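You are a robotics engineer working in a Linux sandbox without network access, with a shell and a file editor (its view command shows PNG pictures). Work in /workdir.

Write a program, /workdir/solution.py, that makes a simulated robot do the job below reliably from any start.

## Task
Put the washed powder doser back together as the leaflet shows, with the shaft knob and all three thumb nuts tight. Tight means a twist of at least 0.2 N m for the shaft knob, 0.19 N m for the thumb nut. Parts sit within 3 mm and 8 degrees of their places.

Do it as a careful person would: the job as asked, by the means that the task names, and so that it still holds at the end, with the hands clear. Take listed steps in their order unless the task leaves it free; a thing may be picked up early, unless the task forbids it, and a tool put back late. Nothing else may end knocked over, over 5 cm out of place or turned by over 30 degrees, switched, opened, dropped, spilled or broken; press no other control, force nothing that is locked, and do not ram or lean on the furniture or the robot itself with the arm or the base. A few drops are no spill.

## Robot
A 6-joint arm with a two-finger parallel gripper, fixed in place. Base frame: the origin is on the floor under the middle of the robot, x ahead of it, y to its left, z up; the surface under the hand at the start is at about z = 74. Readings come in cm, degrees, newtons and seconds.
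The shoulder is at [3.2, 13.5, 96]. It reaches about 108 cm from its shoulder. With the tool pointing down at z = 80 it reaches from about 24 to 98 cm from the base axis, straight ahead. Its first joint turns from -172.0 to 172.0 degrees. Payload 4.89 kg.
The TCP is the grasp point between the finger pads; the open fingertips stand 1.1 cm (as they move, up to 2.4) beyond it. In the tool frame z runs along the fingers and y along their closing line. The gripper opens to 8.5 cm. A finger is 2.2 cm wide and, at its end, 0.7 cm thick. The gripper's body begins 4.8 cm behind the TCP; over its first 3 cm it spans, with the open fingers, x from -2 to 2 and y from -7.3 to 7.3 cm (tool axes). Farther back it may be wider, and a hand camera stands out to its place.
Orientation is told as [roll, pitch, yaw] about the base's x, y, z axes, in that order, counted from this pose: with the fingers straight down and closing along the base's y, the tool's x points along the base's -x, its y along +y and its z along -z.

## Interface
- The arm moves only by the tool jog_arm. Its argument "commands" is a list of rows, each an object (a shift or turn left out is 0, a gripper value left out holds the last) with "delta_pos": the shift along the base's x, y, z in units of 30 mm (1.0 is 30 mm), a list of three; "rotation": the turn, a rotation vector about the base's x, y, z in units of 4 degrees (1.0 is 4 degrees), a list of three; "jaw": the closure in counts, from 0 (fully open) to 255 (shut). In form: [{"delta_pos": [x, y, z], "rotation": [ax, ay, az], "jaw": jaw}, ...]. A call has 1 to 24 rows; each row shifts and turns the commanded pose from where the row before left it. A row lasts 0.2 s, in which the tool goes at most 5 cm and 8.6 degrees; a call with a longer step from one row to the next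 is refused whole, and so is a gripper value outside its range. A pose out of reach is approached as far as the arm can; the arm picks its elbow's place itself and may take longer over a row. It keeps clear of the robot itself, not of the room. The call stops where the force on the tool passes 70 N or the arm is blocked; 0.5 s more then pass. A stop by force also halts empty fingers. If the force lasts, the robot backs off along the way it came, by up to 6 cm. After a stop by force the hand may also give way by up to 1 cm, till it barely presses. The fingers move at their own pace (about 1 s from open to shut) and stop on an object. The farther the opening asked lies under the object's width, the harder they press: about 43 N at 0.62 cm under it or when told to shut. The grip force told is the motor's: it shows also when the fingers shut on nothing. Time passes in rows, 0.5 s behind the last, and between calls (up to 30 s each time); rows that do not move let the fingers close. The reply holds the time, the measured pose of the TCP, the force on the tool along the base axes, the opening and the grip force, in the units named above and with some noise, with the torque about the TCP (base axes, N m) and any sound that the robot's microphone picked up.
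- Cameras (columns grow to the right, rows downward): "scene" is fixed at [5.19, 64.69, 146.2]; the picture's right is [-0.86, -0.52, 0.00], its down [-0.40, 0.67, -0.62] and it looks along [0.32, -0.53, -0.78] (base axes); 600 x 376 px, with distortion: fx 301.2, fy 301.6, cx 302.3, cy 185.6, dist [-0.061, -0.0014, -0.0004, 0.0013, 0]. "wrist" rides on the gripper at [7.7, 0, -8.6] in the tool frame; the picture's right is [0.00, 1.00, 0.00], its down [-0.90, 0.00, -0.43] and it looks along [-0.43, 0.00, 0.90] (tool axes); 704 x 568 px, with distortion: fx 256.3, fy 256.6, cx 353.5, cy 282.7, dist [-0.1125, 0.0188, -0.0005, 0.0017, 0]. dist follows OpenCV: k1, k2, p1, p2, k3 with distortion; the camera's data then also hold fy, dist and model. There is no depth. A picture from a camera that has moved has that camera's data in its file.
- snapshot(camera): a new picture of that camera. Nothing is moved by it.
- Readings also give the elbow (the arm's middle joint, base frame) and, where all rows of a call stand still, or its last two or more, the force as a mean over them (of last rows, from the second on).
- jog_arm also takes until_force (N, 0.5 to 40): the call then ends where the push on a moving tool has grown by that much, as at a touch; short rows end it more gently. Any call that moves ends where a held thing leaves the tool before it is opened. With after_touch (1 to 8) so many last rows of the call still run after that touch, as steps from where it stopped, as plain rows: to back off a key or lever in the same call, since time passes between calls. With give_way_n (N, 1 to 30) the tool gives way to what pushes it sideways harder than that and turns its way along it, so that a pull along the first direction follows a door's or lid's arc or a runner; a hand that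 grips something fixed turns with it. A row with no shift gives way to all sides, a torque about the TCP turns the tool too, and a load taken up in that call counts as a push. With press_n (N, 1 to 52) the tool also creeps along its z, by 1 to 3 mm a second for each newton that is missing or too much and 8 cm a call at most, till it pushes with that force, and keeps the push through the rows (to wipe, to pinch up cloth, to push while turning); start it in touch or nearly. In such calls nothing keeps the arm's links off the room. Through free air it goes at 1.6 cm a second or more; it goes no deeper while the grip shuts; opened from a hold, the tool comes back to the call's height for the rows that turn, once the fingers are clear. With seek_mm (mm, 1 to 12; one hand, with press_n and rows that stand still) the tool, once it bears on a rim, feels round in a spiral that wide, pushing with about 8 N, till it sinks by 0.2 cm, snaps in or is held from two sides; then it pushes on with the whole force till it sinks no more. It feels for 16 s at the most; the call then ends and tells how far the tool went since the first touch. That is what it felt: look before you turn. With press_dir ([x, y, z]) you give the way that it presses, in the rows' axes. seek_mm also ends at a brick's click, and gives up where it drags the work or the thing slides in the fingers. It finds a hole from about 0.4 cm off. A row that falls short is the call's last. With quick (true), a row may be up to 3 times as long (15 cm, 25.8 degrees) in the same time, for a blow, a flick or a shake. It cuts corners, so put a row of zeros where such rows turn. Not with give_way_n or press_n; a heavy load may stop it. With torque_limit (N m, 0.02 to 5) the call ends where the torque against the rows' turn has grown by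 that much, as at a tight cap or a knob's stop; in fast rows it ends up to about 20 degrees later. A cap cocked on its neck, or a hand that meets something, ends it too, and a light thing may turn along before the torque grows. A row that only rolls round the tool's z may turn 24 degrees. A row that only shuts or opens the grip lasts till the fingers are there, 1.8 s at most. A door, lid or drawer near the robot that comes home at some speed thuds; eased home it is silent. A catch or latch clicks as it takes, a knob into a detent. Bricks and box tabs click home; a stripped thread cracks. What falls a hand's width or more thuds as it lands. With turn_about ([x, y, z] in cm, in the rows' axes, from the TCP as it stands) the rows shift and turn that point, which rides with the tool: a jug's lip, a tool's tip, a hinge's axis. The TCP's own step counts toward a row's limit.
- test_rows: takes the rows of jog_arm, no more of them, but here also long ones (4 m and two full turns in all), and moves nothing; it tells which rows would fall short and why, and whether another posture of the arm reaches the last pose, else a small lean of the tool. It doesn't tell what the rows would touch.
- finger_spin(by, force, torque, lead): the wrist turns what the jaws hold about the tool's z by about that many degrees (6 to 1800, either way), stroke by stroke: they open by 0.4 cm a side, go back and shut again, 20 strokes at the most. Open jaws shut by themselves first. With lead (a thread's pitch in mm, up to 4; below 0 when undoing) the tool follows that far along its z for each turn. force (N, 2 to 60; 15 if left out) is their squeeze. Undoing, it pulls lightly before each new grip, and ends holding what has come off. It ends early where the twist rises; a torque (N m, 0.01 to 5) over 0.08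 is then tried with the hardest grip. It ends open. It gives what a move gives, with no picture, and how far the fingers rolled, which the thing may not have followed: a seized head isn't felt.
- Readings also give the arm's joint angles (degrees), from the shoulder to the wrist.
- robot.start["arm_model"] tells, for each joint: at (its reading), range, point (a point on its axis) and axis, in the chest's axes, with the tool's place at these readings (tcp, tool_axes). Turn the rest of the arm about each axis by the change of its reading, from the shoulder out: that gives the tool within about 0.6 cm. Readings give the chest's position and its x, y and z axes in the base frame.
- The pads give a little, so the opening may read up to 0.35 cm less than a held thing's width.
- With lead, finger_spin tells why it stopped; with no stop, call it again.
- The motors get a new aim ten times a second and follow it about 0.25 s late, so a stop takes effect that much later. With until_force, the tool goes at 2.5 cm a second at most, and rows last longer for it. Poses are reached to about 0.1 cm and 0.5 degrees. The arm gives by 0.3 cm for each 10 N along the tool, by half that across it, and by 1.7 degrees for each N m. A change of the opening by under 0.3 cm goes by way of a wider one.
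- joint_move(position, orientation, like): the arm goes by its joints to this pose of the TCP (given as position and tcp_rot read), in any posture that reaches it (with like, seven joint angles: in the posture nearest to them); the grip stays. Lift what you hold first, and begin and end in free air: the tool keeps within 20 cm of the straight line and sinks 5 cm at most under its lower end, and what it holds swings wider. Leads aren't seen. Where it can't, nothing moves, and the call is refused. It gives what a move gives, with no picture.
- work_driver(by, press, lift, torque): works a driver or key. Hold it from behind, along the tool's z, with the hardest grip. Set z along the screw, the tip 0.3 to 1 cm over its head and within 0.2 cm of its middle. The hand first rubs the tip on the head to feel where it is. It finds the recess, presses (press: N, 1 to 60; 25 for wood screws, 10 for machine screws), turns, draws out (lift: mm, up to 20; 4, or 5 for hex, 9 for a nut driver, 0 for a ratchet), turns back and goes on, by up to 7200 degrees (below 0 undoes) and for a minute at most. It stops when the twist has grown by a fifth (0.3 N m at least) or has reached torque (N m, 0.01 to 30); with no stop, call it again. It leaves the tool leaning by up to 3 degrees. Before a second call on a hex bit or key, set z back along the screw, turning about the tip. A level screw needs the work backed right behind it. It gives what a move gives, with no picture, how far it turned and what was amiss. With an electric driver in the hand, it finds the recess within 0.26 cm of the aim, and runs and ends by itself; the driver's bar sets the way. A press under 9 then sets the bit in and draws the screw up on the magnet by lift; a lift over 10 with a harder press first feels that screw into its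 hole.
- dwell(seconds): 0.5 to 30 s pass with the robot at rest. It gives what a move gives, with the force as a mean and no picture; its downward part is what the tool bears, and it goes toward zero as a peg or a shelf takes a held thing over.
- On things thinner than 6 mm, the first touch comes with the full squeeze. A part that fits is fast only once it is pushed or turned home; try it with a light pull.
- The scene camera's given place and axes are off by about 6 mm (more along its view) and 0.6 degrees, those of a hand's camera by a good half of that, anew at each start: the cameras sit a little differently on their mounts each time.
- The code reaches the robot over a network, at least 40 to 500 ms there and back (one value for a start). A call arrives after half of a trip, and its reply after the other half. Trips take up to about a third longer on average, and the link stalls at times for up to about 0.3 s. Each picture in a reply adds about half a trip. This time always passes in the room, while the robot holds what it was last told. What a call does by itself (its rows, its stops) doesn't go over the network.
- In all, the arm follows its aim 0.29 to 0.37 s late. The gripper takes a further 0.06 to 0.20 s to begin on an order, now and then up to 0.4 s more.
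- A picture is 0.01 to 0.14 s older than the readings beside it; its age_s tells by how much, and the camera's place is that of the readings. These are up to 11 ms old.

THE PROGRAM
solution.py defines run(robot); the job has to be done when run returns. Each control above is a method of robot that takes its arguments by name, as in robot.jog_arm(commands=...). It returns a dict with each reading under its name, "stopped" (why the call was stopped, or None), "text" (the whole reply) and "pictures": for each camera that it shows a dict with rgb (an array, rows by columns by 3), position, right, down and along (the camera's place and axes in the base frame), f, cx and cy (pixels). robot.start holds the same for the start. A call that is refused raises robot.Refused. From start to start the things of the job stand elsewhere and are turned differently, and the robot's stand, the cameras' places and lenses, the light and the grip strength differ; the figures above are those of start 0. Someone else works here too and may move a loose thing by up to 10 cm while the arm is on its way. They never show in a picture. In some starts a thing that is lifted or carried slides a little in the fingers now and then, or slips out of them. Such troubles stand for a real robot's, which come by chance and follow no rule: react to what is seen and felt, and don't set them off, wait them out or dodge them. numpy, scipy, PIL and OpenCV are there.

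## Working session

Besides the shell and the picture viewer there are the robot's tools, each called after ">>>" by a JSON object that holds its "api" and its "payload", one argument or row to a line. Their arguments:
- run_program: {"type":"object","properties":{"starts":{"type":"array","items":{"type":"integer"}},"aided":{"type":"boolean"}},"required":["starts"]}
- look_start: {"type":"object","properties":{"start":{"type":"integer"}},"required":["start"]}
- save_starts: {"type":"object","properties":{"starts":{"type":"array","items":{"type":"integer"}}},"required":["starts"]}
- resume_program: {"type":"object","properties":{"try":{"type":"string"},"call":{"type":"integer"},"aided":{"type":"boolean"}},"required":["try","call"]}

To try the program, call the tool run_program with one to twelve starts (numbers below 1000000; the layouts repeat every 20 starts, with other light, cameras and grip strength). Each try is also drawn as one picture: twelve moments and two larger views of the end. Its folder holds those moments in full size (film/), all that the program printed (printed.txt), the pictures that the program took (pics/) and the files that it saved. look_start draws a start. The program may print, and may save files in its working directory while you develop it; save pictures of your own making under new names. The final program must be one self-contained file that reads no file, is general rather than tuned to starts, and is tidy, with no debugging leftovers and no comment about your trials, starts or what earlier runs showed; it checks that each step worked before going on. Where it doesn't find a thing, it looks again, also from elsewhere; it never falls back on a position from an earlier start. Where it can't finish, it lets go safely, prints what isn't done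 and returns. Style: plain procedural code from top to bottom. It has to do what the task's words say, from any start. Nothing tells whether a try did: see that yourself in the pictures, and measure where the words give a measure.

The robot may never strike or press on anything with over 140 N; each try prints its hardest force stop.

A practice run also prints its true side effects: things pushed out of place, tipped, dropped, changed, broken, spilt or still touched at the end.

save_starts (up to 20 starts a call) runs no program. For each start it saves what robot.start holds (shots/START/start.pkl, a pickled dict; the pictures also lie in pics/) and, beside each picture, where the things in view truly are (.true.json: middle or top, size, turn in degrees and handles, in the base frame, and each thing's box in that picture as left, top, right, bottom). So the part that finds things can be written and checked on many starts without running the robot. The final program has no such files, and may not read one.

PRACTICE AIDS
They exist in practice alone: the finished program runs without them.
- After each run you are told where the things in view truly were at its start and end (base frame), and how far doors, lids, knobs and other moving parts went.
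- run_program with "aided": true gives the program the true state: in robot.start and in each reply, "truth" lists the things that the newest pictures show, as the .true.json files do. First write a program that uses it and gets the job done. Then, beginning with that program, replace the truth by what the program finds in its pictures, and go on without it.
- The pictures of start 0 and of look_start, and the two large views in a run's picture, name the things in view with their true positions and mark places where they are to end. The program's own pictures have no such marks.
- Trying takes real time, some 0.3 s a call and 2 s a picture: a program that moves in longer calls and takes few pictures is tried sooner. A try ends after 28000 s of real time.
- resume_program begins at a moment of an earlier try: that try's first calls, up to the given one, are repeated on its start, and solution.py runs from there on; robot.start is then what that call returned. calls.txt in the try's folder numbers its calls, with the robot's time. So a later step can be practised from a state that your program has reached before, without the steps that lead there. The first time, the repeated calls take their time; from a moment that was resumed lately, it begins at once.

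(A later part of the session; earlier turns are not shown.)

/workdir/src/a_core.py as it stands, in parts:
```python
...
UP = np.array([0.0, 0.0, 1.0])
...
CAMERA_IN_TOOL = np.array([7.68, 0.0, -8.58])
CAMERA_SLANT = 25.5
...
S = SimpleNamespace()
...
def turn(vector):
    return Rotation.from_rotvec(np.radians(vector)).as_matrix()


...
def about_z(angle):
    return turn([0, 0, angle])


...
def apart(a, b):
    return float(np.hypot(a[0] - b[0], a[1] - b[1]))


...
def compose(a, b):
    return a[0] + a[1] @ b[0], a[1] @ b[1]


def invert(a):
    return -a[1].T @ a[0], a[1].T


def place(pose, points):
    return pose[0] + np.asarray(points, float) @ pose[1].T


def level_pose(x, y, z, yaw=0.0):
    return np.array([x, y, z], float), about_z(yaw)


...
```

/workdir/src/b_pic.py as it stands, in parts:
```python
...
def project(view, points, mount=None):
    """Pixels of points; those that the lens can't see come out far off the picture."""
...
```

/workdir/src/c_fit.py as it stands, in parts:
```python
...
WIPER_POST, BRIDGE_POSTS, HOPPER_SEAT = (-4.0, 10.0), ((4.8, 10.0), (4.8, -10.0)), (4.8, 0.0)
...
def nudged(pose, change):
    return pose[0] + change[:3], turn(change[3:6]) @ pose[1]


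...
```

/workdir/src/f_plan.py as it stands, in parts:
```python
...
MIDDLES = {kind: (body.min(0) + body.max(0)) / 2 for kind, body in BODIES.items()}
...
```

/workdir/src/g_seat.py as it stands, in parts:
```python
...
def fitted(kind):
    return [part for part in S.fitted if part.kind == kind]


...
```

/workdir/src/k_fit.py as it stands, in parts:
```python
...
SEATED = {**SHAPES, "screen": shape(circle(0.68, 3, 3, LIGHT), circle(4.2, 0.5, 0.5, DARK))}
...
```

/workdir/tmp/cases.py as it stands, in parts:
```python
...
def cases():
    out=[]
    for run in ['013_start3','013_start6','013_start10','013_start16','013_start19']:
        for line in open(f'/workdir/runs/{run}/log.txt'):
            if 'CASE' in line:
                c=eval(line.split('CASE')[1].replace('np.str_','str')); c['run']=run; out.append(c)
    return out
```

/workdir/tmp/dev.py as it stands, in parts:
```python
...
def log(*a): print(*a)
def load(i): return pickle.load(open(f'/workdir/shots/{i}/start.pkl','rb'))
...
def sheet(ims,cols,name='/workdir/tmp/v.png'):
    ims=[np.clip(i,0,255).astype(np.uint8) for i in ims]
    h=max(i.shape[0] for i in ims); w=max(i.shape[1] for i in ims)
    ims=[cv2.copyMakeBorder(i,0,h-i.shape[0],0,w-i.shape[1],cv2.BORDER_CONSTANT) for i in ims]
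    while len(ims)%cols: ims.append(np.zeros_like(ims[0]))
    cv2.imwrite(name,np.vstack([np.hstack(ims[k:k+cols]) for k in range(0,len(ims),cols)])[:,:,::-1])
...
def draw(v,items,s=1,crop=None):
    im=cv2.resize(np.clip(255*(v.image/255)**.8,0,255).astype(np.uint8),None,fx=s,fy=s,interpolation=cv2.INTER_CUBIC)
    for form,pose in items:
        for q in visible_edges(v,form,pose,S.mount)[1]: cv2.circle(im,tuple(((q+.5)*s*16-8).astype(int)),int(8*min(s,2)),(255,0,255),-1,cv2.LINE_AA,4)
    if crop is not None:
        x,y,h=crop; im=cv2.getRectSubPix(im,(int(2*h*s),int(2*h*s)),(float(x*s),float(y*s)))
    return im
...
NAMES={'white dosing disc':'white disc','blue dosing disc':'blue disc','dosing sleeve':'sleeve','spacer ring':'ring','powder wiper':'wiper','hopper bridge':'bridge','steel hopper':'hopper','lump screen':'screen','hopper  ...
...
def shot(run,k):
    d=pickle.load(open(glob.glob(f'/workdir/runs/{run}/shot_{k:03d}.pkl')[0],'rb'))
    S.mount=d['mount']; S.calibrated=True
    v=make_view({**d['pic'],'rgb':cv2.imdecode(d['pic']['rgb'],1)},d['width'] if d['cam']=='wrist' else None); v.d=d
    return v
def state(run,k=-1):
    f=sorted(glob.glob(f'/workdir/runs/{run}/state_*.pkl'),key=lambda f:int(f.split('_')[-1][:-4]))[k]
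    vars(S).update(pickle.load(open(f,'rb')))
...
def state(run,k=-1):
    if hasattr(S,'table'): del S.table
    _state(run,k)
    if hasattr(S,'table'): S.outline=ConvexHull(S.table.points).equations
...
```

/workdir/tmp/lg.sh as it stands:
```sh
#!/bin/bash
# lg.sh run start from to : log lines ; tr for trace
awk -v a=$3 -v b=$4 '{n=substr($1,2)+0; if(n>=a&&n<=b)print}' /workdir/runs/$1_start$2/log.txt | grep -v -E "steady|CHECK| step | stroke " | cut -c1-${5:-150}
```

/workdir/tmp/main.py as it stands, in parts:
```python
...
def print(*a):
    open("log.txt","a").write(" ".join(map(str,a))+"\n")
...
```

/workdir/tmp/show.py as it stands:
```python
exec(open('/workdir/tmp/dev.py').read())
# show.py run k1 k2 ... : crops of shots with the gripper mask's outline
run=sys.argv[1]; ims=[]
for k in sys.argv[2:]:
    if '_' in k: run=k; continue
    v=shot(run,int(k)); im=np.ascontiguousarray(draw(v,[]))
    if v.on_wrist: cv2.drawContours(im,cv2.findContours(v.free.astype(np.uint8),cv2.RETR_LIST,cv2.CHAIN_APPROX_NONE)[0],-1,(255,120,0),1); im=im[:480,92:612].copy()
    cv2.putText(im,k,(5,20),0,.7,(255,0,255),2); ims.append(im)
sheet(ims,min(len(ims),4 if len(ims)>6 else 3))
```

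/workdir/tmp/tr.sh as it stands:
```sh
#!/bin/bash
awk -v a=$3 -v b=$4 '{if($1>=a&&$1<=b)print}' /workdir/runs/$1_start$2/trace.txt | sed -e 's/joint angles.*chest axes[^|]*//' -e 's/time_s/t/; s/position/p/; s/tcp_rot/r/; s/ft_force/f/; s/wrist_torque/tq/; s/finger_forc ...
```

View /workdir/tmp/v.png

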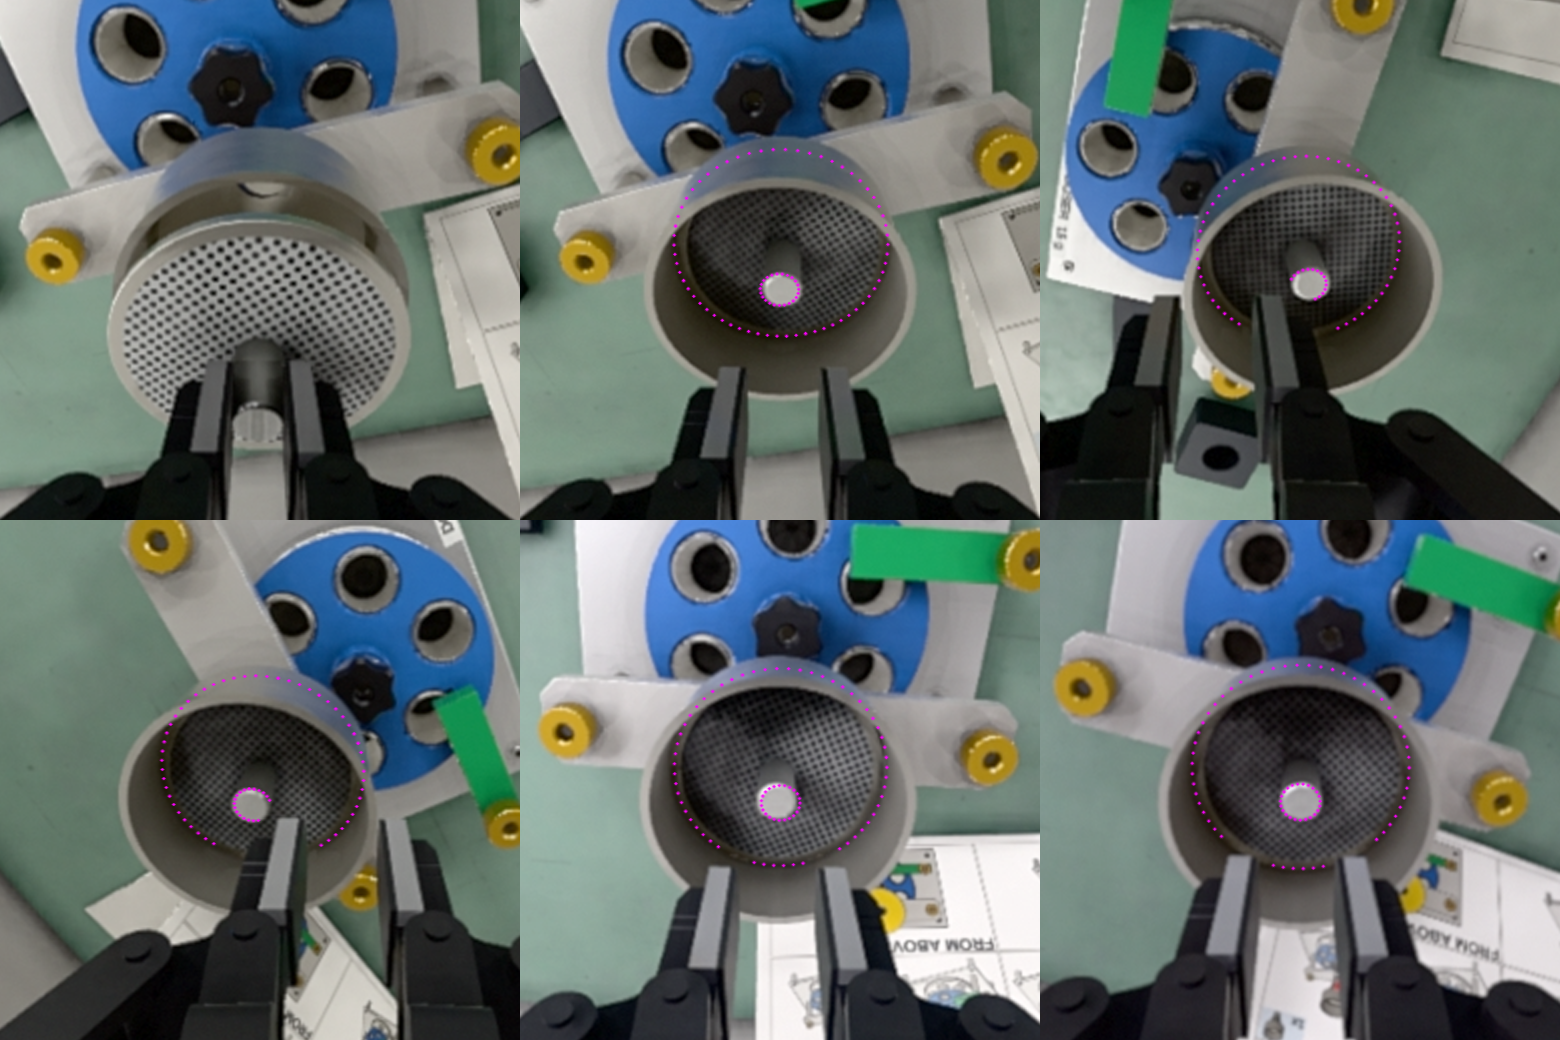

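```bash
cd /workdir; grep -n -E "hopper" runs/017_start18/log.txt | head -3 | cut -c1-100; tmp/lg.sh 017 18 560 612 | head -40; echo; tmp/lg.sh 017 9 215 270; tmp/lg.sh 017 9 620 655
```

```text
497:[560 t1473 p109] plan hopper 1.06
498:[560 t1473 p109] take hopper [ 46.1 -92.2  74.6] tilt 0 grip [-4.33 -0.78 11.46] 0.45 lean 24
500:[563 t1479 p110] remeasure hopper [ 0.    0.02 -0.02] [0. 0. 0.] 0.99
[560 t1473 p109] screwed nut 0.295 2144
[560 t1473 p109] plan hopper 1.06
[560 t1473 p109] take hopper [ 46.1 -92.2  74.6] tilt 0 grip [-4.33 -0.78 11.46] 0.45 lean 24
[563 t1479 p110] remeasure hopper [ 0.    0.02 -0.02] [0. 0. 0.] 0.99
[565 t1482 p111] remeasure hopper [-0.01  0.01  0.03] [0. 0. 0.] 1.0
[567 t1488 p111] down [0.03 0.01 0.1 ] [-0.5 -0.4 -0.4]
[569 t1491 p111] shut 0.46 28.0 [0.02 0.02 0.05] [-0.4  0.3  0.2]
[570 t1491 p112] remeasure hopper [-0.09 -0.    0.12] [0. 0. 0.] 0.98
[570 t1491 p112] grip [ 0.15  0.05 -0.1 ] [-0.3  0.2  0.5]
[573 t1500 p113] in hand [ 0.04  0.06  0.01 -0.    0.26  0.52] 0.76 w 0.46 
[573 t1500 p113] put hopper 0 0.5 [ 58.95 -71.62  94.76]
[575 t1505 p113] lowered True [-0.01 -0.04  2.89] [-0.6  0.  -0.1] [-0.01, 0.0, 0.01]
[576 t1508 p113] pushed True [-0.07 -0.06  2.86] [-1.2 -0.5  2.6] [0.08, 0.11, 0.01]
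[577 t1526 p113] seek [ 0.09 -0.05  2.71] [-0.1 -0.4  3.4] [-0.8 -0.4  5.3]
[578 t1528 p113] pushed True [ 0.13 -0.05  2.72] [-0.1 -0.5  2.6] [0.1, -0.07, 0.01]
[581 t1532 p114] in hand [-0.17 -0.02 -0.05 -0.   -1.11  0.55] 0.73 w 0.5 SLID
[581 t1532 p114] put hopper 1 0.5 [ 59.06 -71.7   94.67]
[583 t1537 p114] lowered True [-0.03  0.02  2.94] [-0.7 -0.3  0.5] [-0.04, 0.02, 0.01]
[584 t1540 p114] pushed True [-0.09 -0.08  2.9 ] [-0.4  0.3  1.8] [0.01, -0.01, 0.03]
[585 t1557 p114] seek [-0.02 -0.07  2.75] [ 0.4 -0.1 -0.6] [-0.4  2.6  6.7]
[586 t1560 p114] pushed True [-0.07 -0.1   2.77] [0.8 1.6 1.8] [0.15, -0.11, 0.04]
[589 t1563 p115] in hand [-0.22 -0.1  -0.05 -0.   -2.05  0.8 ] 0.62 w 0.5 SLID
[589 t1563 p115] put hopper 2 0.5 [ 59.34 -71.85  94.57]
[591 t1568 p115] lowered True [-0.03 -0.08  3.05] [-0.6  0.  -0.3] [-0.04, 0.0, -0.02]
[592 t1571 p115] pushed True [-0.09 -0.11  3.  ] [-0.9 -0.2  1.1] [0.09, -0.03, 0.05]
[593 t1589 p115] seek [ 0.07 -0.19  2.89] [ 0.3 -0.2  2.6] [-1.   0.7  5.6]
[594 t1591 p115] pushed True [ 0.05 -0.12  2.87] [0.8 0.2 1.5] [0.07, -0.15, 0.03]
[595 t1593 p115] HITCH hopper it doesn't go onto its seat [ 59.4 -72.1  98.9] 0.5
[598 t1606 p115] laid hopper [ 30. -72.  74.] tilt 0 [-0.08 -0.1   0.33] 0.5
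[606 t1626 p118] recognise hopper [ 30.  -72.   79.6] -> [ 30.4 -73.   79.7] tilt 0 0.94

[217 t514 p70] in hand [ -1.17   0.02   0.19   0.   -10.09   0.05] 0.61 w 3.19 SLID
[217 t514 p70] put sleeve 0 0.29 [ 47.4  -39.49  84.93]
[219 t518 p70] lowered True [0.15 0.03 0.36] [-0.8  0.1  0.1] [-0.02, 0.02, 0.01]
[220 t521 p70] pushed False [ 0.05 -0.05 -0.18] [-3.4  0.1 12.4] [0.05, 0.01, 0.05]
[223 t526 p71] seated [ 0.03  0.14 -0.06] [0. 0. 0.] 0.29
[223 t526 p71] stack [-0.02 -0.05  4.6 ] -1.23 0.54
[223 t526 p71] prospect bridge 1.21 -inf
[223 t526 p71] plan blue disc 1.17
[223 t526 p71] take blue disc [ 23.3 -30.4  74. ] tilt 0 grip [-0.   -0.    3.34] 3.2 lean 0
[226 t533 p72] remeasure blue disc [-0.02 -0.01  0.  ] [0. 0. 0.] 0.88
[228 t535 p73] remeasure blue disc [0.   0.01 0.  ] [ 0.  0. -0.] 0.94
[230 t538 p73] down [0.01 0.02 0.05] [-0.9 -0.5 -0.3]
[232 t541 p73] shut 3.2 20.7 [0.01 0.03 0.05] [1.  0.1 1.1]
[233 t541 p74] remeasure blue disc [-0.02 -0.01  0.  ] [0. 0. 0.] 0.91
[233 t541 p74] grip [0.03 0.01 0.03] [-0.2 -0.1 -0.1]
[236 t549 p75] in hand [-0.   -0.01  0.02  0.    0.13  0.01] 0.91 w 3.2 
[236 t549 p75] put blue disc 0 0.43 [ 48.75 -34.66  85.77]
[238 t554 p75] lowered True [0.03 0.07 0.57] [-0.5  2.6 -2.2] [0.01, 0.11, 0.04]
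[239 t557 p75] pushed True [0.05 0.05 0.41] [0.2 0.5 0.1] [-0.07, 0.06, 0.06]
[242 t561 p76] seated [-0.06 -0.03  0.59] [0.   0.   1.44] 0.72
[246 t569 p78] seated [-0.03  0.    0.59] [0.   0.   1.45] 0.65
[246 t569 p78] HITCH blue disc it doesn't sit where it belongs [ 48.5 -34.8  92.8] 3.72
[248 t571 p79] seated [ 0.02 -0.03  0.54] [0.   0.   1.31] 0.66
[252 t581 p81] seated [-0.02 -0.01  0.56] [0.   0.   1.33] 0.66
[259 t597 p84] recognise blue disc [ 48.8 -34.7  84. ] -> [ 48.7 -34.6  84. ] tilt 4 0.85
[266 t617 p87] missed {}
[266 t617 p87] prospect bridge 1.12 -inf
[266 t617 p87] plan blue disc 1.06
[266 t617 p87] take blue disc [ 48.7 -34.7  82.9] tilt 4 grip [0.   0.   3.34] 3.2 lean 4
[620 t1315 p130] remeasure nut [0.01 0.01 0.02] [-0.5 -1.   0.4] 0.97
[622 t1318 p131] remeasure nut [-0.01 -0.01  0.  ] [-1.4  0.1 -0.4] 1.0
[624 t1322 p131] down [-0.06  0.02 -0.01] [ 0.1 -0.2  0. ]
[626 t1324 p131] shut 1.6 20.9 [-0.03  0.03  0.09] [0.2 0.4 0.8]
[627 t1324 p132] grip [-0.09 -0.04  0.06] [-1.2 -0.   0.2]
[629 t1331 p132] HITCH nut the move ended early (stopped in row 15: the held thing left the tool; the commanded pose is now the measured one) [ 68.7 -
[636 t1346 p135] recognise nut [ 62.2 -45.8  74.8] -> [ 62.2 -45.8  74.8] tilt 0 0.0
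[636 t1346 p135] recognise nut [ 63.2 -44.8  74.8] -> [ 63.2 -44.8  74.8] tilt 0 0.0
[636 t1346 p135] missed {'nut': 1}
[655 t1384 p144] missed {'nut': 1}
[655 t1384 p144] HITCH nut it wasn't found [82.4  8.  97.3] 0.02
```

```bash
cd /workdir; tmp/lg.sh 017 9 205 217; cat > tmp/t44.py <<'EOF'
exec(open('/workdir/tmp/dev.py').read())
state('017_start9'); ims=[]
seat=fitted('sleeve')[5].pose
for k in (69,70,71,77):
    v=shot('017_start9',k); c=project(v,(seat[0]+3*UP)[None])[0] if k>69 else (352,300)
    ims.append(draw(v,[(SEATED['sleeve'],seat)] if k==71 else [],2,(c[0],c[1],130)))
    print(k,[(t['centre'],t.get('size')) for t in v.d['truth'] if t['name']=='dosing sleeve' and apart(t['centre'],seat[0])<4.5])
print(seat[0])
state('017_start18'); seat=compose(S.base,level_pose(*HOPPER_SEAT,9.4))
for k in (111,112,113,114,115):
    v=shot('017_start18',k); held=compose(v.tool,invert(v.d['grip']))
    print(k,[(t['centre'],t.get('size')) for t in v.d['truth'] if t['name']=='steel hopper'],place(held,5.65*UP).round(2),held[0].round(2),seat[0].round(2))
    if k in (111,113): ims.append(draw(v,[],1,(352,240,260)))
sheet(ims,3)
EOF
python3 tmp/t44.py
```

```text
[206 t495 p67] remeasure sleeve [0.01 0.01 0.  ] [ 0.  0. -0.] 0.93
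[208 t497 p68] remeasure sleeve [ 0.01 -0.01  0.  ] [ 0.  0. -0.] 0.72
[210 t501 p68] down [ 0.    0.01 -0.  ] [ 0.7  0.1 -0.3]
[212 t503 p68] shut 3.19 21.4 [0.   0.01 0.02] [ 0.4 -0.4  1.3]
[213 t503 p69] remeasure sleeve [-0.05 -0.1   0.  ] [0. 0. 0.] 0.43
[213 t503 p69] grip [0.03 0.09 0.02] [-0.1 -0.1 -0.1]
[217 t514 p70] in hand [ -1.17   0.02   0.19   0.   -10.09   0.05] 0.61 w 3.19 SLID
[217 t514 p70] put sleeve 0 0.29 [ 47.4  -39.49  84.93]
69 []
70 [([47.7, -39.2, 83.5], [3.2, 3.2, 4.6])]
71 [([45.4, -41.6, 81.0], [3.2, 3.2, 4.6])]
77 [([45.4, -41.6, 81.0], [3.2, 3.2, 4.6])]
[ 47.42  -39.303  78.6  ]
111 [([46.0, -92.2, 80.2], [9.2, 9.2, 11.3])] [ 40.85 -89.56  93.47] [ 41.45 -91.79  88.31] [ 62.8  -69.84  83.4 ]
112 [([46.1, -92.3, 80.3], [9.2, 9.2, 11.3])] [ 46.08 -92.1   80.27] [ 46.06 -92.13  74.62] [ 62.8  -69.84  83.4 ]
113 [([63.1, -69.8, 93.4], [9.2, 9.2, 11.3])] [ 62.87 -69.75  93.52] [ 62.85 -69.73  87.87] [ 62.8  -69.84  83.4 ]
114 [([63.2, -70.1, 93.3], [9.2, 9.2, 11.3])] [ 62.93 -69.91  93.36] [ 62.89 -69.93  87.71] [ 62.8  -69.84  83.4 ]
115 [([63.2, -70.4, 93.3], [9.2, 9.2, 11.3])] [ 62.74 -69.97  93.42] [ 62.7  -70.01  87.77] [ 62.8  -69.84  83.4 ]
```

View /workdir/tmp/v.png

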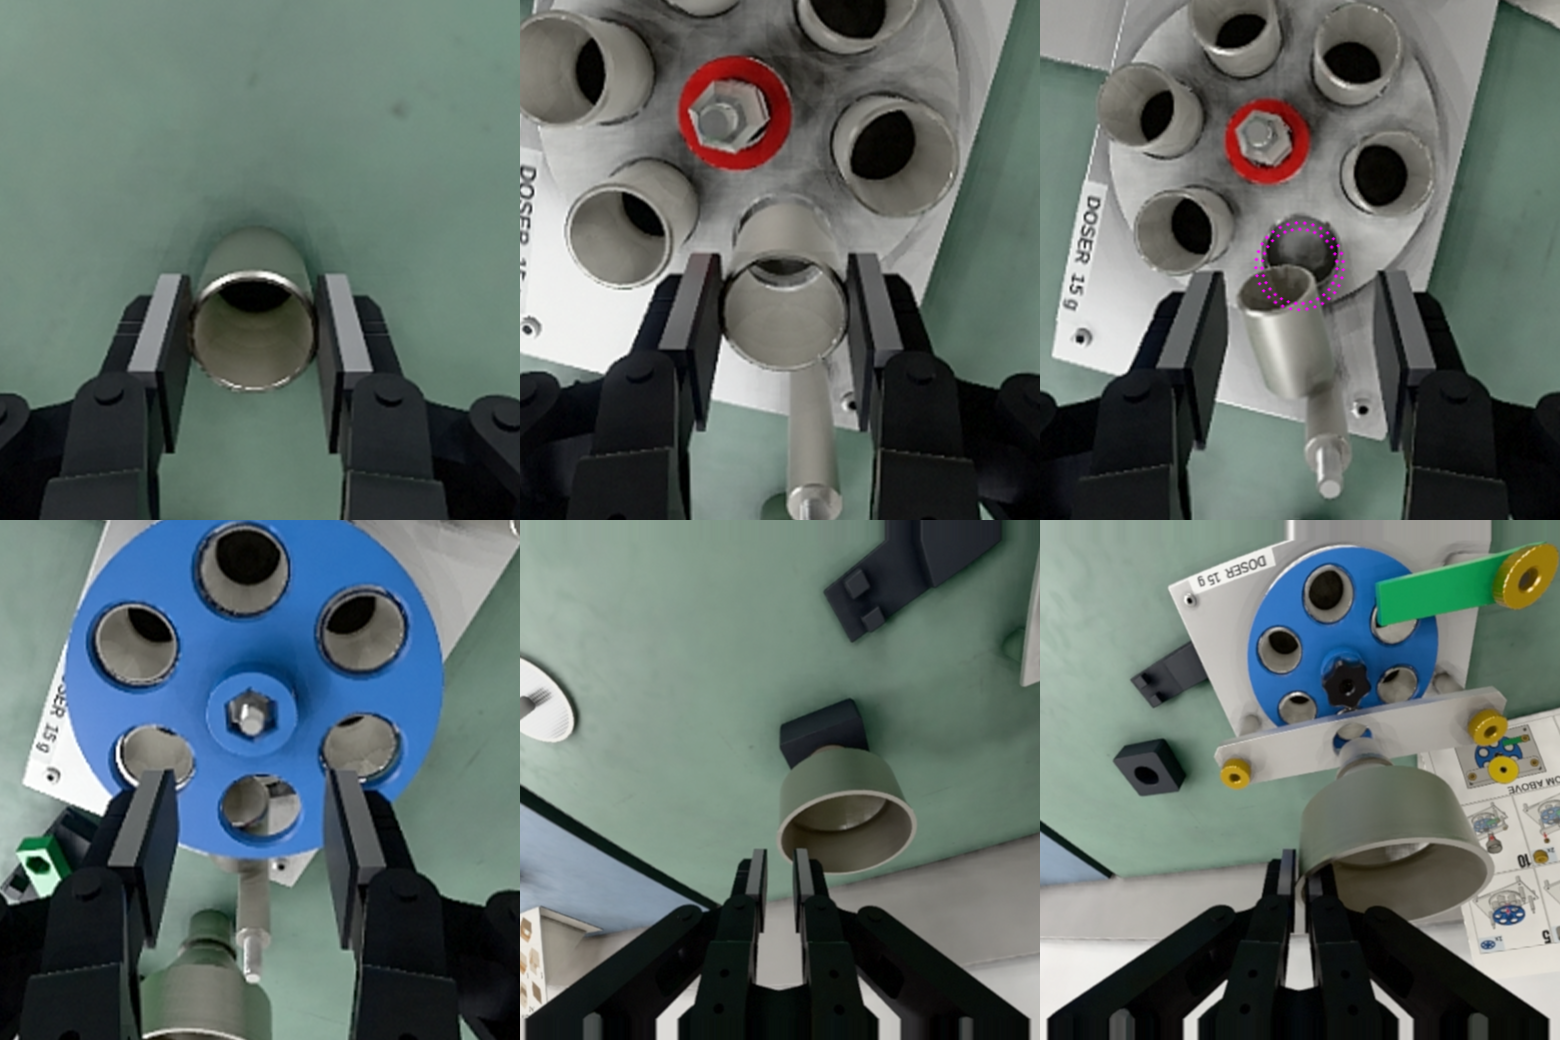

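```bash
cd /workdir; cat > tmp/t45.py <<'EOF'
exec(open('/workdir/tmp/dev.py').read())
import re
INV={v:k for k,v in NAMES.items()}; cases=[]
for r in sorted(glob.glob('runs/01[3-9]_start*')+glob.glob('runs/02*_start*')):
    r=r[5:]
    try: L=open(f'runs/{r}/log.txt').read().split('\n')
    except: continue
    for n,l in enumerate(L):
        if ' in hand ' in l:
            k=int(l.split()[2][1:-1])
            try: d=pickle.load(open(f'runs/{r}/shot_{k:03d}.pkl','rb'))
            except: continue
            if not d.get('truth') or d.get('grip') is None: continue
            ch=np.array(re.search(r'in hand \[([^\]]*)\]',l).group(1).split(),float); sup=float(l.split(']')[2].split()[0]); kind=d['held']
            pic=d['pic']; axes=np.c_[pic['right'],pic['down'],pic['along']]; R=axes@(turn([0,-CAMERA_SLANT,0])@about_z(90)).T; tool=np.array(pic['position'])-R@CAMERA_IN_TOOL,R
            held=invert(d['grip']); m=place(held,MIDDLES[kind]); est=place(nudged(held,ch),MIDDLES[kind])-m
            T=[place(invert(tool),t['centre'])-m for t in d['truth'] if t['name']==INV[kind]]
            if not T: T=[np.full(3,9)]
            t=min(T,key=np.linalg.norm); cases.append((r,k,kind,t,est,ch,sup,'SLID' in l,'put '+kind+' 0' in L[n+1]))
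pickle.dump(cases,open('tmp/inhand.pkl','wb'))
print(len(cases))
for r,k,kind,t,est,ch,sup,slid,first in cases:
    if slid or sup<.55 or (np.abs(t)>(.22,.22,.3)).any() and t[0]<8: print(r,k,kind,'true',t.round(2),'est',est.round(2),ch[4:].round(1),sup,'SLID'*slid,'' if first else 'retry')
EOF
python3 tmp/t45.py
```

```text
279
014_start1 18 white disc true [-0.04 -0.01  0.04] est [ 0.04 -0.    0.  ] [-0.4 -0.2] 0.54  
014_start1 33 sleeve true [-0.05  0.11  0.43] est [0.14 0.01 0.15] [-0.3 -0. ] 0.65 SLID 
014_start1 58 blue disc true [-0.07 -0.01  0.56] est [-0.   -0.    0.54] [-0.4 -3.6] 0.99 SLID 
014_start1 77 knob true [-0.1  -0.08 -0.47] est [ 0.05  0.01 -0.13] [-0.8 -0.1] 0.57  
014_start1 78 knob true [-0.15 -0.08 -0.47] est [ 0.3   0.   -0.33] [ 8.4 -0. ] 0.7 SLID retry
014_start1 79 knob true [-0.38 -0.07 -0.21] est [ 0.09 -0.01 -0.17] [-1.4  0.3] 0.56  retry
014_start1 86 knob true [-0.13 -0.09 -0.42] est [ 0.04  0.02 -0.12] [-0.5 -0.7] 0.48  
014_start1 87 knob true [-0.17 -0.1  -0.51] est [ 0.04  0.03 -0.13] [-0.6 -1. ] 0.48  retry
014_start1 88 knob true [-0.16 -0.12 -0.37] est [ 0.05 -0.02 -0.05] [-0.4 -0.4] 0.55  retry
014_start1 95 knob true [-0.16 -0.01 -0.5 ] est [ 0.08 -0.   -0.16] [-0.6 -0. ] 0.5  
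014_start1 96 knob true [-0.17 -0.01 -0.42] est [ 0.08 -0.   -0.16] [-0.6 -0.2] 0.55  retry
014_start1 97 knob true [-0.22 -0.01 -0.25] est [ 0.05  0.01 -0.07] [-0.4 -0.1] 0.56  retry
014_start1 104 knob true [-0.18  0.01 -0.41] est [ 0.09 -0.   -0.19] [-0.9 -0.4] 0.53  
014_start1 105 knob true [-0.14  0.02 -0.44] est [ 0.03  0.05 -0.21] [-0.8 -0.1] 0.45  retry
014_start1 106 knob true [-0.2   0.01 -0.3 ] est [ 0.17 -0.03 -0.14] [ 3.4 -0. ] 0.68 SLID retry
014_start1 113 knob true [-0.16 -0.12 -0.47] est [ 0.08 -0.   -0.16] [-0.5 -0.3] 0.5  
014_start1 114 knob true [-0.1  -0.09 -0.46] est [ 0.08 -0.01 -0.17] [-0.5 -0.1] 0.5  retry
014_start13 75 wiper true [-0.    0.01 -0.08] est [ 0.02  0.07 -0.02] [-0.7 -1.5] 0.8 SLID 
014_start13 80 nut true [-10.37 -32.1   14.4 ] est [ 0.06 -0.01 -0.08] [-0.4 -0. ] 1.0  
014_start13 99 nut true [ -9.61 -17.72   2.77] est [ 0.03  0.   -0.04] [-0.2 -0. ] 1.0  
014_start4 28 sleeve true [ 0.04 -0.01  0.06] est [ 0.05  0.1  -0.04] [-0.7  0.1] 0.42  
014_start4 53 sleeve true [-0.05 -0.09 -0.01] est [ 0.08  0.07 -0.41] [-1.4 -0. ] 0.42 SLID 
014_start4 81 nut true [-15.84   0.23  14.43] est [ 0.07  0.   -0.09] [-0.4 -0. ] 0.94  
014_start4 91 nut true [-23.65   6.94  15.04] est [ 0.03  0.02 -0.04] [-0.2 -0. ] 1.0  
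014_start7 18 white disc true [0.07 0.06 0.01] est [ 0.09 -0.04 -0.06] [-0.4  0. ] 0.45  
014_start7 28 sleeve true [ 0.01  0.05 -0.03] est [ 0.01  0.02 -0.17] [-1.3 -0. ] 0.51  
014_start7 53 sleeve true [-0.01 -0.04 -0.01] est [-0.42 -0.04  0.04] [-1.  -0.1] 0.39 SLID 
014_start7 70 wiper true [-0.08 -0.14  0.04] est [-0.09 -0.15  0.14] [-4.  -1.1] 0.79 SLID 
014_start7 86 bridge true [-0.59  0.1  -0.  ] est [-0.15 -0.   -0.34] [ 3.  -0.5] 0.18 SLID 
016_start12 18 white disc true [ 0.02 -0.07 -0.02] est [ 0.01 -0.01 -0.  ] [-0.2  0.1] 0.54  
016_start12 63 sleeve true [0.14 0.05 0.2 ] est [0.22 0.02 0.05] [-1.5 -0. ] 0.78 SLID 
016_start12 89 nut true [  0.16 -14.6   14.52] est [ 0.03 -0.02 -0.03] [-0.  0.] 1.0  
016_start12 164 nut true [ -5.19 -19.12   2.89] est [-0.08 -0.05  0.13] [ 0.6 -0. ] 0.94  
016_start17 18 white disc true [-0.02  0.01 -0.08] est [ 0.04 -0.   -0.04] [-0.5 -0.3] 0.52  
016_start17 74 nut true [-25.13  -8.54  14.37] est [0.01 0.   0.  ] [0. 0.] 0.88  
016_start17 87 nut true [ -9.97 -17.3    2.79] est [-0.08 -0.01  0.11] [ 0.5 -0. ] 0.94  
016_start18 18 white disc true [-0.   -0.03  0.57] est [ 0.04 -0.01  0.51] [-0.6  1.4] 0.58 SLID 
016_start18 28 sleeve true [-0.01 -0.04 -0.03] est [ 0.02 -0.01 -0.04] [-0.2  0. ] 0.54  
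016_start2 18 white disc true [ 0.02 -0.01 -0.01] est [ 0.03 -0.01  0.  ] [-0.5  0.4] 0.51  
016_start2 53 sleeve true [-0.04  0.01 -0.01] est [ 0.03  0.06 -0.03] [-0.4  0.1] 0.41  
016_start2 80 nut true [ 1.3  -3.98 14.53] est [ 0.04  0.01 -0.05] [-0.2 -0. ] 1.0  
016_start2 89 nut true [-7.64 -3.91 15.04] est [-0.03  0.    0.02] [-0.1  0. ] 0.94  
016_start7 18 white disc true [ 0.06  0.05 -0.  ] est [ 0.04 -0.02 -0.03] [-0.3  0.4] 0.48  
016_start7 41 sleeve true [ 0.06  0.04 -0.02] est [ 0.01  0.01 -0.09] [-0.2 -0. ] 0.52  
016_start7 56 sleeve true [ 0.02 -0.01  0.01] est [ 0.01 -0.02 -0.13] [-0.4 -0. ] 0.51  
016_start7 61 sleeve true [ 0.05 -0.01  0.07] est [-0.29  0.07 -0.37] [-10.5   0.2] 0.4 SLID 
016_start8 27 white disc true [0.09 0.08 0.49] est [ 0.01 -0.02  0.41] [0.1 0.3] 0.57 SLID 
016_start8 75 sleeve true [-0.01  0.   -0.  ] est [ 0.02 -0.01 -0.18] [-1. -0.] 0.54  
016_start8 80 sleeve true [-0.07  0.02  0.  ] est [ 0.02 -0.07 -0.1 ] [-0.5 -0.2] 0.5  
016_start8 169 nut true [-22.6  -31.81  14.3 ] est [ 0.02 -0.01 -0.01] [-0.1 -0. ] 1.0  
016_start8 178 nut true [-31.28 -29.14  15.08] est [-0.02  0.01  0.01] [-0.  0.] 1.0  
016_start8 182 nut true [-0.06  0.02  0.36] est [0.08 0.   0.23] [ 0.4 -0. ] 1.0  
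017_start0 53 sleeve true [-0.1  -0.07  0.  ] est [-0.02 -0.15  0.12] [ 0.5 -0.2] 0.46 SLID 
017_start0 82 nut true [ -1.68 -24.32  14.54] est [ 0.01 -0.01 -0.02] [-0.2  0. ] 0.94  
017_start0 95 nut true [ -5.15 -19.28   2.75] est [-0.04  0.    0.07] [ 0.1 -0. ] 1.0  
017_start18 90 nut true [-25.11 -22.13  14.35] est [ 0.02  0.   -0.02] [-0.2  0. ] 0.94  
017_start18 109 nut true [-14.26 -14.1    2.45] est [-0.03  0.01  0.01] [-0. -0.] 0.88  
017_start18 114 hopper true [-0.25  0.14  0.18] est [-0.07 -0.04 -0.09] [-1.1  0.6] 0.73 SLID retry
017_start18 115 hopper true [-0.51  0.16  0.34] est [-0.03 -0.13 -0.13] [-2.   0.8] 0.62 SLID retry
017_start3 18 white disc true [-0.01 -0.04 -0.03] est [ 0.08 -0.   -0.02] [-1.  -0.2] 0.54  
017_start3 53 sleeve true [-0.08 -0.15 -0.03] est [-0.02 -0.12  0.1 ] [ 0.5 -0.3] 0.35  
017_start3 87 bridge true [-0.04 -0.08  0.66] est [ 0.08 -0.02  0.61] [-1.   0.4] 0.62 SLID 
017_start3 92 nut true [-8.94  0.06  3.27] est [-0.04  0.02  0.04] [-0.  0.] 0.94  
017_start3 96 nut true [-17.39 -13.17   3.26] est [-0.04  0.    0.05] [0.1 0. ] 1.0  
017_start6 18 white disc true [-0.02  0.06  0.42] est [ 0.01 -0.01  0.4 ] [-0.2 -2.4] 0.61 SLID 
017_start6 38 sleeve true [-0.02  0.06  0.  ] est [ 0.02  0.   -0.04] [-0.3 -0. ] 0.47  
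017_start6 61 sleeve true [-0.14 -0.04 -0.07] est [-0.02  0.04 -0.01] [-0.   0.2] 0.41  
017_start6 77 wiper true [-0.03 -0.26 -0.02] est [-0.02 -0.23  0.07] [-3.6 -0.3] 0.81 SLID 
017_start6 91 nut true [-8.62  2.33  3.23] est [ 0.01  0.   -0.03] [-0.2  0. ] 1.0  
017_start6 95 nut true [-17.17 -12.84   3.19] est [-0.01 -0.01  0.  ] [-0.1 -0. ] 1.0  
017_start6 104 screen true [0.01 0.02 0.32] est [ 0.05 -0.01  0.2 ] [-0.3 -0. ] 0.7  
017_start7 24 white disc true [0.08 0.03 0.06] est [-0.   -0.01  0.  ] [0.1 0. ] 0.48  
017_start7 34 sleeve true [ 0.02 -0.01 -0.01] est [ 0.02 -0.   -0.14] [-1.1 -0. ] 0.54  
017_start7 68 sleeve true [-0.05  0.03  0.02] est [-0.44  0.03  0.04] [-0.8  0.1] 0.4 SLID 
017_start7 98 nut true [-8.62  2.12  3.23] est [-0.01  0.01  0.01] [-0.1  0. ] 1.0  
017_start7 102 nut true [-17.4  -13.33   3.39] est [-0.07  0.02  0.11] [ 0.2 -0. ] 1.0  
017_start7 106 hopper true [-0.02  0.04  0.08] est [-0.03 -0.06 -0.18] [-0.9 -0. ] 0.51  
017_start9 45 sleeve true [-0.01  0.08 -0.04] est [ 0.03  0.02 -0.08] [-0.7 -0. ] 0.47  
017_start9 70 sleeve true [ 0.02  0.06 -0.06] est [-0.78  0.02  0.31] [-10.1   0. ] 0.61 SLID 
017_start9 104 wiper true [-0.01 -0.17 -0.11] est [-0.07 -0.18 -0.08] [-1.   0.1] 0.84 SLID 
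017_start9 109 nut true [  4.46 -16.33  14.56] est [ 0.05 -0.01 -0.07] [-0.3 -0. ] 1.0  
017_start9 127 nut true [ -4.07 -12.35  14.68] est [ 0.03  0.   -0.04] [-0.3  0. ] 1.0  
```

```bash
cd /workdir; cat > tmp/t46.py <<'EOF'
import glob,re,collections,numpy as np
D=collections.defaultdict(list)
for r in sorted(glob.glob('runs/01[4-9]_start*')+glob.glob('runs/02*_start*')):
    kind=None
    for l in open(r+'/log.txt'):
        m=re.search(r'\] put (.*) \d ',l)
        if m and not kind: kind=re.match(r'[a-z ]+',m.group(1)).group(0).strip(); ev=[]
        if kind and (' lowered ' in l or ' pushed ' in l or ' seek ' in l): ev.append(l.split('] ')[1].split()[0][0]+re.search(r'\[[^\]]*?(-?[\d.]+) *\]',l[l.index(']')+1:]).group(1))
        if kind and ' seated ' in l:
            D[kind].append((float(l.split()[-1]),r[5:],l.split()[2][:-1],' '.join(ev))); kind=None
        if 'HITCH' in l or ' take ' in l: kind=None
for k,v in D.items():
    v.sort(); print(k,len(v),np.percentile([a[0] for a in v],[0,10,50,90]).round(2),v[:6 if k=='sleeve' else 2])
    print('    not clean:',[(a[1],a[3]) for a in v if ' ' in a[3]][:14])
EOF
python3 tmp/t46.py
```

```text
white disc 16 [0.79 0.84 0.9  0.92] [(0.79, '016_start17', 'p19', 'l-0.02'), (0.83, '017_start6', 'p19', 'l-0.')]
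    not clean: [('017_start18', 'l0.46 p0.45')]
ring 16 [0.37 0.43 0.51 0.58] [(0.37, '017_start9', 'p24', 'l-0.01'), (0.42, '014_start4', 'p24', 'l0.02')]
    not clean: []
sleeve 96 [0.29 0.54 0.76 0.88] [(0.29, '017_start9', 'p71', 'l0.36 p-0.18'), (0.47, '017_start6', 'p57', 'l-0.01'), (0.49, '017_start7', 'p64', 'l0.02'), (0.5, '014_start4', 'p49', 'l0.01'), (0.51, '014_start1', 'p49', 'l-0.02'), (0.51, '016_start8', 'p76', 'l-0.')]
    not clean: [('017_start9', 'l0.36 p-0.18'), ('014_start4', 'l0.74 p0.02'), ('017_start3', 'l0.76 p0.01'), ('017_start0', 'l0.76 p0.01'), ('017_start0', 'l0.78 p0.06'), ('014_start1', 'l0.28 p0.26'), ('016_start18', 'l0.82 p-0.07 l0.03'), ('014_start4', 'l0.78 p0.04')]
blue disc 17 [0.72 0.72 0.79 0.84] [(0.72, '016_start8', 'p86', 'l-0.01'), (0.72, '017_start6', 'p67', 'l-0.01')]
    not clean: [('017_start9', 'l0.57 p0.41'), ('017_start9', 'l0.45 p0.3')]
knob 3 [0.33 0.34 0.36 0.55] [(0.33, '014_start13', 'p69', ''), (0.36, '014_start4', 'p64', '')]
    not clean: []
wiper 14 [0.78 0.8  0.83 0.88] [(0.78, '017_start18', 'p86', 'l-0.13'), (0.8, '014_start7', 'p71', 'l0.7 p-0.05')]
    not clean: [('014_start7', 'l0.7 p-0.05'), ('014_start4', 'l0.74 p-0.05'), ('016_start17', 'l0.73 p-0.13'), ('014_start13', 'l0.8 p-0.03'), ('016_start8', 'l0.72 p-0.1')]
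nut 7 [0.86 0.86 0.93 0.98] [(0.86, '014_start13', 'p100', ''), (0.86, '014_start4', 'p92', '')]
    not clean: []
bridge 12 [0.75 0.8  0.85 0.9 ] [(0.75, '017_start18', 'p95', 'l1.82 p0.44'), (0.8, '016_start17', 'p79', 'l0.01')]
    not clean: [('017_start18', 'l1.82 p0.44'), ('017_start7', 'l1.98 p-0.01'), ('017_start9', 'l1.71 p0.77 s-0.25 p-0.25'), ('017_start3', 'l1.83 p-0.21'), ('014_start13', 'l1.75 p-0.04')]
hopper 11 [0.74 0.74 0.8  0.92] [(0.74, '016_start17', 'p92', 'l0.'), (0.74, '017_start7', 'p107', 'l0.04')]
    not clean: []
screen 11 [0.12 0.22 0.37 0.45] [(0.12, '014_start13', 'p110', 'l0.02'), (0.22, '016_start8', 'p192', 'l0.05')]
    not clean: [('017_start6', 'l0.27 p0.28')]
lid 10 [0.98 1.   1.   1.  ] [(0.98, '017_start0', 'p110', 'l0.01'), (1.0, '014_start13', 'p117', 'l0.02')]
    not clean: []
```

```bash
cd /workdir; tmp/lg.sh 017 9 600 620 | tail -8; tmp/tr.sh 017 9 628 629; cat > tmp/t47.py <<'EOF'
exec(open('/workdir/tmp/dev.py').read())
state('017_start9')
for k in range(129,145):
    d=pickle.load(open(f'runs/017_start9/shot_{k:03d}.pkl','rb'))
    print(k,[place(invert(S.base),t['centre']).round(1) for t in d['truth'] if t['name']=='thumb nut'])
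print(place(invert(S.base),[68.7,-20,90]))
EOF
python3 tmp/t47.py; python3 tmp/show.py 017_start9 131 132 133 134 135 142
```

```text
[612 t1292 p127] screwed nut 0.235 2195
[612 t1292 p127] plan nut -inf
[612 t1292 p127] detour 0.46
[612 t1292 p127] take nut [ 68.5 -21.1  75.2] tilt 90 grip [-2.   -0.33  0.81] 1.81 lean 0
[620 t1315 p130] remeasure nut [0.01 0.01 0.02] [-0.5 -1.   0.4] 0.97
628 jog_arm 7 {'until_force': 15} t: 1327.0 | p: [67.69, -21.3, 80.75] | r: [-0.1, -2.3, -58.8] | f: [0.3, -0.2, -0.1] | tq: [0.01, 0.0, 0.02] | width: 1.6 | ff: 20.1 | 
629 jog_arm 22 {} t: 1330.6 | p: [68.72, -13.75, 92.61] | r: [0.1, -0.3, -9.8] | f: [-0.3, -0.9, 0.0] | tq: [-0.05, 0.01, -0.03] | width: 0.02 | ff: 17.2 | | heard: thud | stopped in row 15: the held thing left the tool; the commanded pose is now the measured 
129 [array([ 4. , 22.9,  1.2])]
130 [array([ 4. , 22.9,  1.2])]
131 [array([ 4. , 22.9,  1.2])]
132 [array([ 4. , 22.8,  1.2])]
133 [array([1.6, 8.7, 1.2])]
134 [array([1.6, 8.7, 1.2])]
135 [array([1.6, 8.7, 1.2])]
136 [array([1.6, 8.7, 1.2])]
137 [array([1.6, 8.7, 1.2])]
138 [array([1.6, 8.7, 1.2])]
139 [array([1.6, 8.7, 1.2])]
140 [array([1.6, 8.7, 1.2])]
141 [array([1.6, 8.7, 1.2])]
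142 [array([1.6, 8.7, 1.2])]
143 [array([1.6, 8.7, 1.2])]
144 [array([1.6, 8.7, 1.2])]
[ 3.694 24.495 16.   ]
```

View /workdir/tmp/v.png

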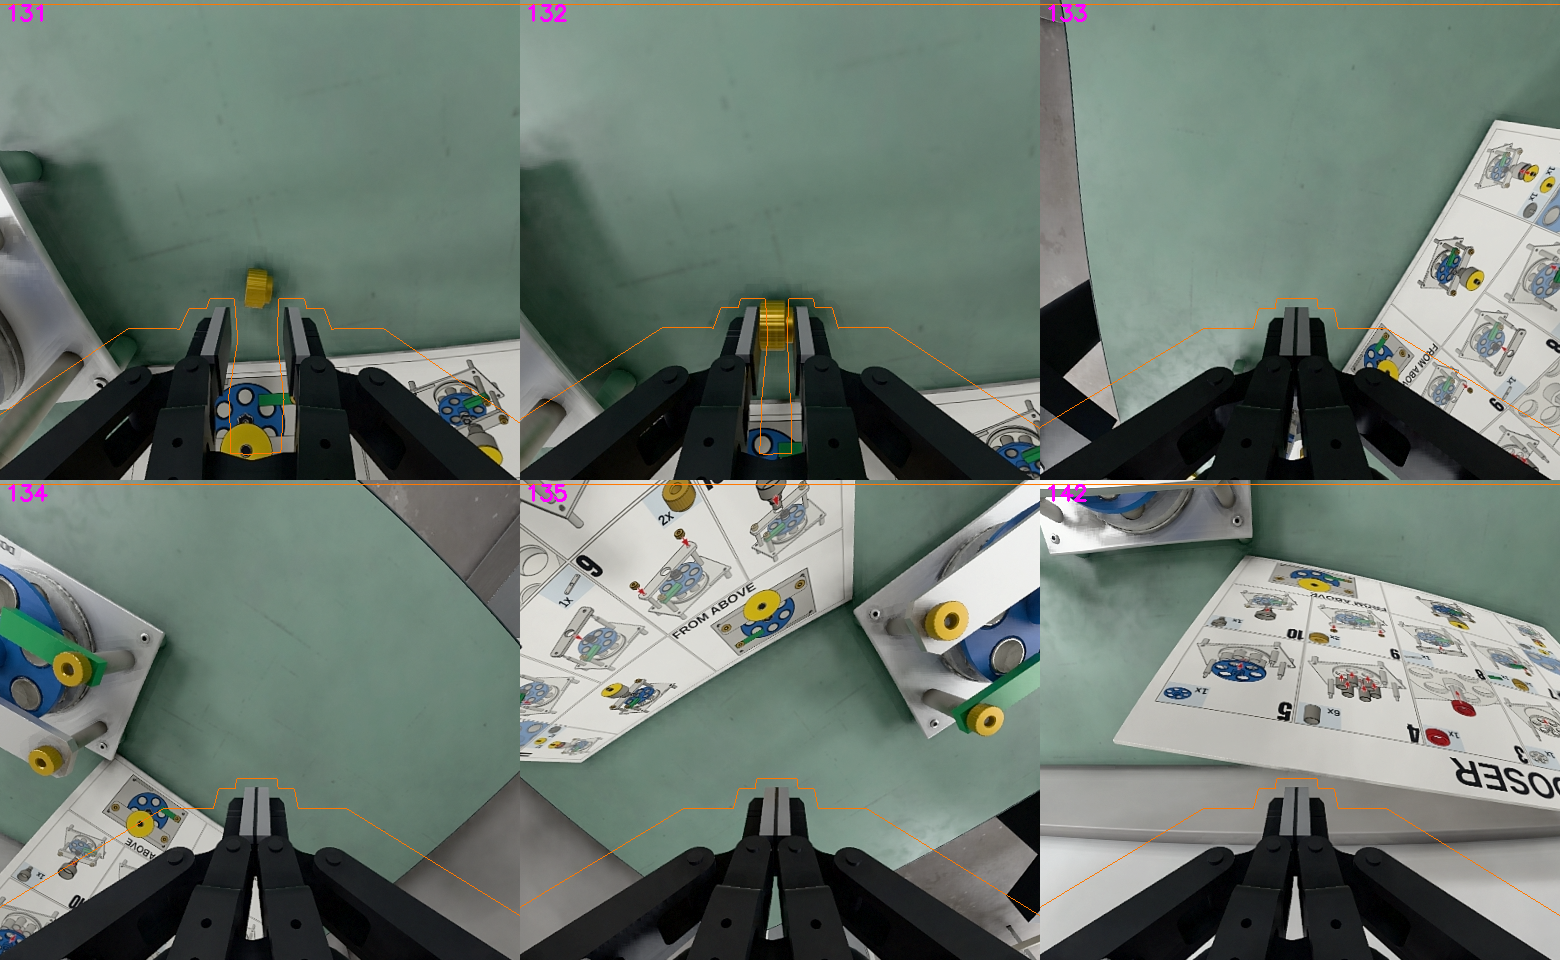

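```bash
cd /workdir; cat > tmp/t48.py <<'EOF'
exec(open('/workdir/tmp/dev.py').read())
import re
INV={v:k for k,v in NAMES.items()}
for r in sorted(glob.glob('runs/01[3467]_start*')+glob.glob('runs/01[89]_start*')+glob.glob('runs/02*_start*')):
    r=r[5:]
    try: L=open(f'runs/{r}/log.txt').read().split('\n'); state(r)
    except: continue
    for n,l in enumerate(L):
        if 'HITCH' in l and ('slipped' in l or 'left the tool' in l):
            k=int(l.split()[2][1:-1]); kind=re.search(r'HITCH (.*?) (it|the move)',l).group(1)
            p=np.array(re.findall(r'\[([^\]]*)\]',l)[-1].split(),float)
            nxt=[x for x in L[n+1:n+60] if ' take '+kind in x or 'HITCH' in x or ' seated ' in x][:1]
            print(r,kind,'at',place(invert(S.base),p).round(0),'->',nxt[0].split('] ',1)[1][:50] if nxt else '', 'dist',round(apart(p,np.array(re.findall(r'\[([^\]]*)\]',nxt[0])[1].split(),float))) if nxt and 'take' in nxt[0] else '')
EOF
python3 tmp/t48.py
```

```text
Traceback (most recent call last):
  File "/workdir/tmp/t48.py", line 10, in <module>
    k=int(l.split()[2][1:-1]); kind=re.search(r'HITCH (.*?) (it|the move)',l).group(1)
                                    ^^^^^^^^^^^^^^^^^^^^^^^^^^^^^^^^^^^^^^^^^^^^^^^
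AttributeError: 'NoneType' object has no attribute 'group'
```

```bash
cd /workdir; sed -i 's/(it|the move)/(it|the )/' tmp/t48.py; sed -i "s/p=np.array(re.findall(r'\\\\\[(\[^\\\\\]\]\*)\\\\\]',l)\[-1\].split(),float)/p=np.array(re.findall(r'\\\\[([^\\\\]]*)\\\\]',l)[-1].split(),float)/" tmp/t48.py; python3 tmp/t48.py 2>&1 | tail -30
```

```text
Traceback (most recent call last):
  File "/workdir/tmp/t48.py", line 11, in <module>
    p=np.array(re.findall(r'\[([^\]]*)\]',l)[-1].split(),float)
ValueError: could not convert string to float: 't295'
```

```bash
cd /workdir; python3 - <<'EOF'
s=open('tmp/t48.py').read()
s=s.replace("if 'HITCH' in l and (","if 'HITCH' in l and l.count('[')>1 and (")
open('tmp/t48.py','w').write(s)
EOF
python3 tmp/t48.py 2>&1 | tail -30
```

```text
014_start1 knob at [ 4. 29. 18.] -> take knob [ 92.3 -13.5  74. ] tilt 0 grip [ 0.   - dist 9
014_start1 knob at [-16.  25.  18.] ->  dist 
014_start4 nut at [-3. 18. 17.] -> take nut [59.4 33.8 74. ] tilt 0 grip [0.   0.   2 dist 8
014_start7 bridge at [ 7.  1. 18.] -> HITCH bridge it wasn't found [ 68.3 -25.7  97.6] 0 dist 
016_start12 sleeve at [ 2.  5. 20.] -> seated [-0.08 -0.08  0.01] [0. 0. 0.] 0.16 dist 
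016_start18 knob at [-9. 13. 18.] -> take knob [ 63.9 -42.1  74. ] tilt 0 grip [0.   0. dist 9
016_start8 white disc at [-18.  19.  18.] -> take white disc [49.3 -7.2 74. ] tilt 0 grip [-0.  dist 1
016_start8 ring at [ 4. 13. 17.] -> take ring [ 69.1 -23.3  74. ] tilt 0 grip [-0.   - dist 10
016_start8 sleeve at [-2. 20. 20.] -> take sleeve [ 60.3 -19.5  74. ] tilt 0 grip [-0.   dist 1
016_start8 knob at [-2. 17. 18.] -> take knob [ 60.9 -19.7  74. ] tilt 0 grip [-0.     dist 2
016_start8 nut at [-8. 29. 17.] -> take nut [68.  -1.4 74. ] tilt 0 grip [ 0.   -0.   dist 8
017_start18 sleeve at [ 3. 21.  9.] -> take sleeve [ 76.7 -53.6  74. ] tilt 0 grip [ 0.   dist 0
017_start3 knob at [-4. 41. 18.] -> take knob [94.6 10.1 74. ] tilt 0 grip [0.   0.    dist 8
017_start7 sleeve at [ 1. 22.  9.] -> take sleeve [ 68.9 -16.4  74. ] tilt 0 grip [ 0.   dist 0
017_start9 sleeve at [-4. 16.  9.] -> take sleeve [ 57.6 -20.3  74. ] tilt 0 grip [-0.   dist 0
017_start9 nut at [ 5. 24. 18.] -> take nut [56.7 12.6 74. ] tilt 0 grip [0.   0.   2 dist 36
017_start9 nut at [-1. 29. 19.] -> HITCH nut it wasn't found [82.4  8.  97.3] 0.02 dist 
```

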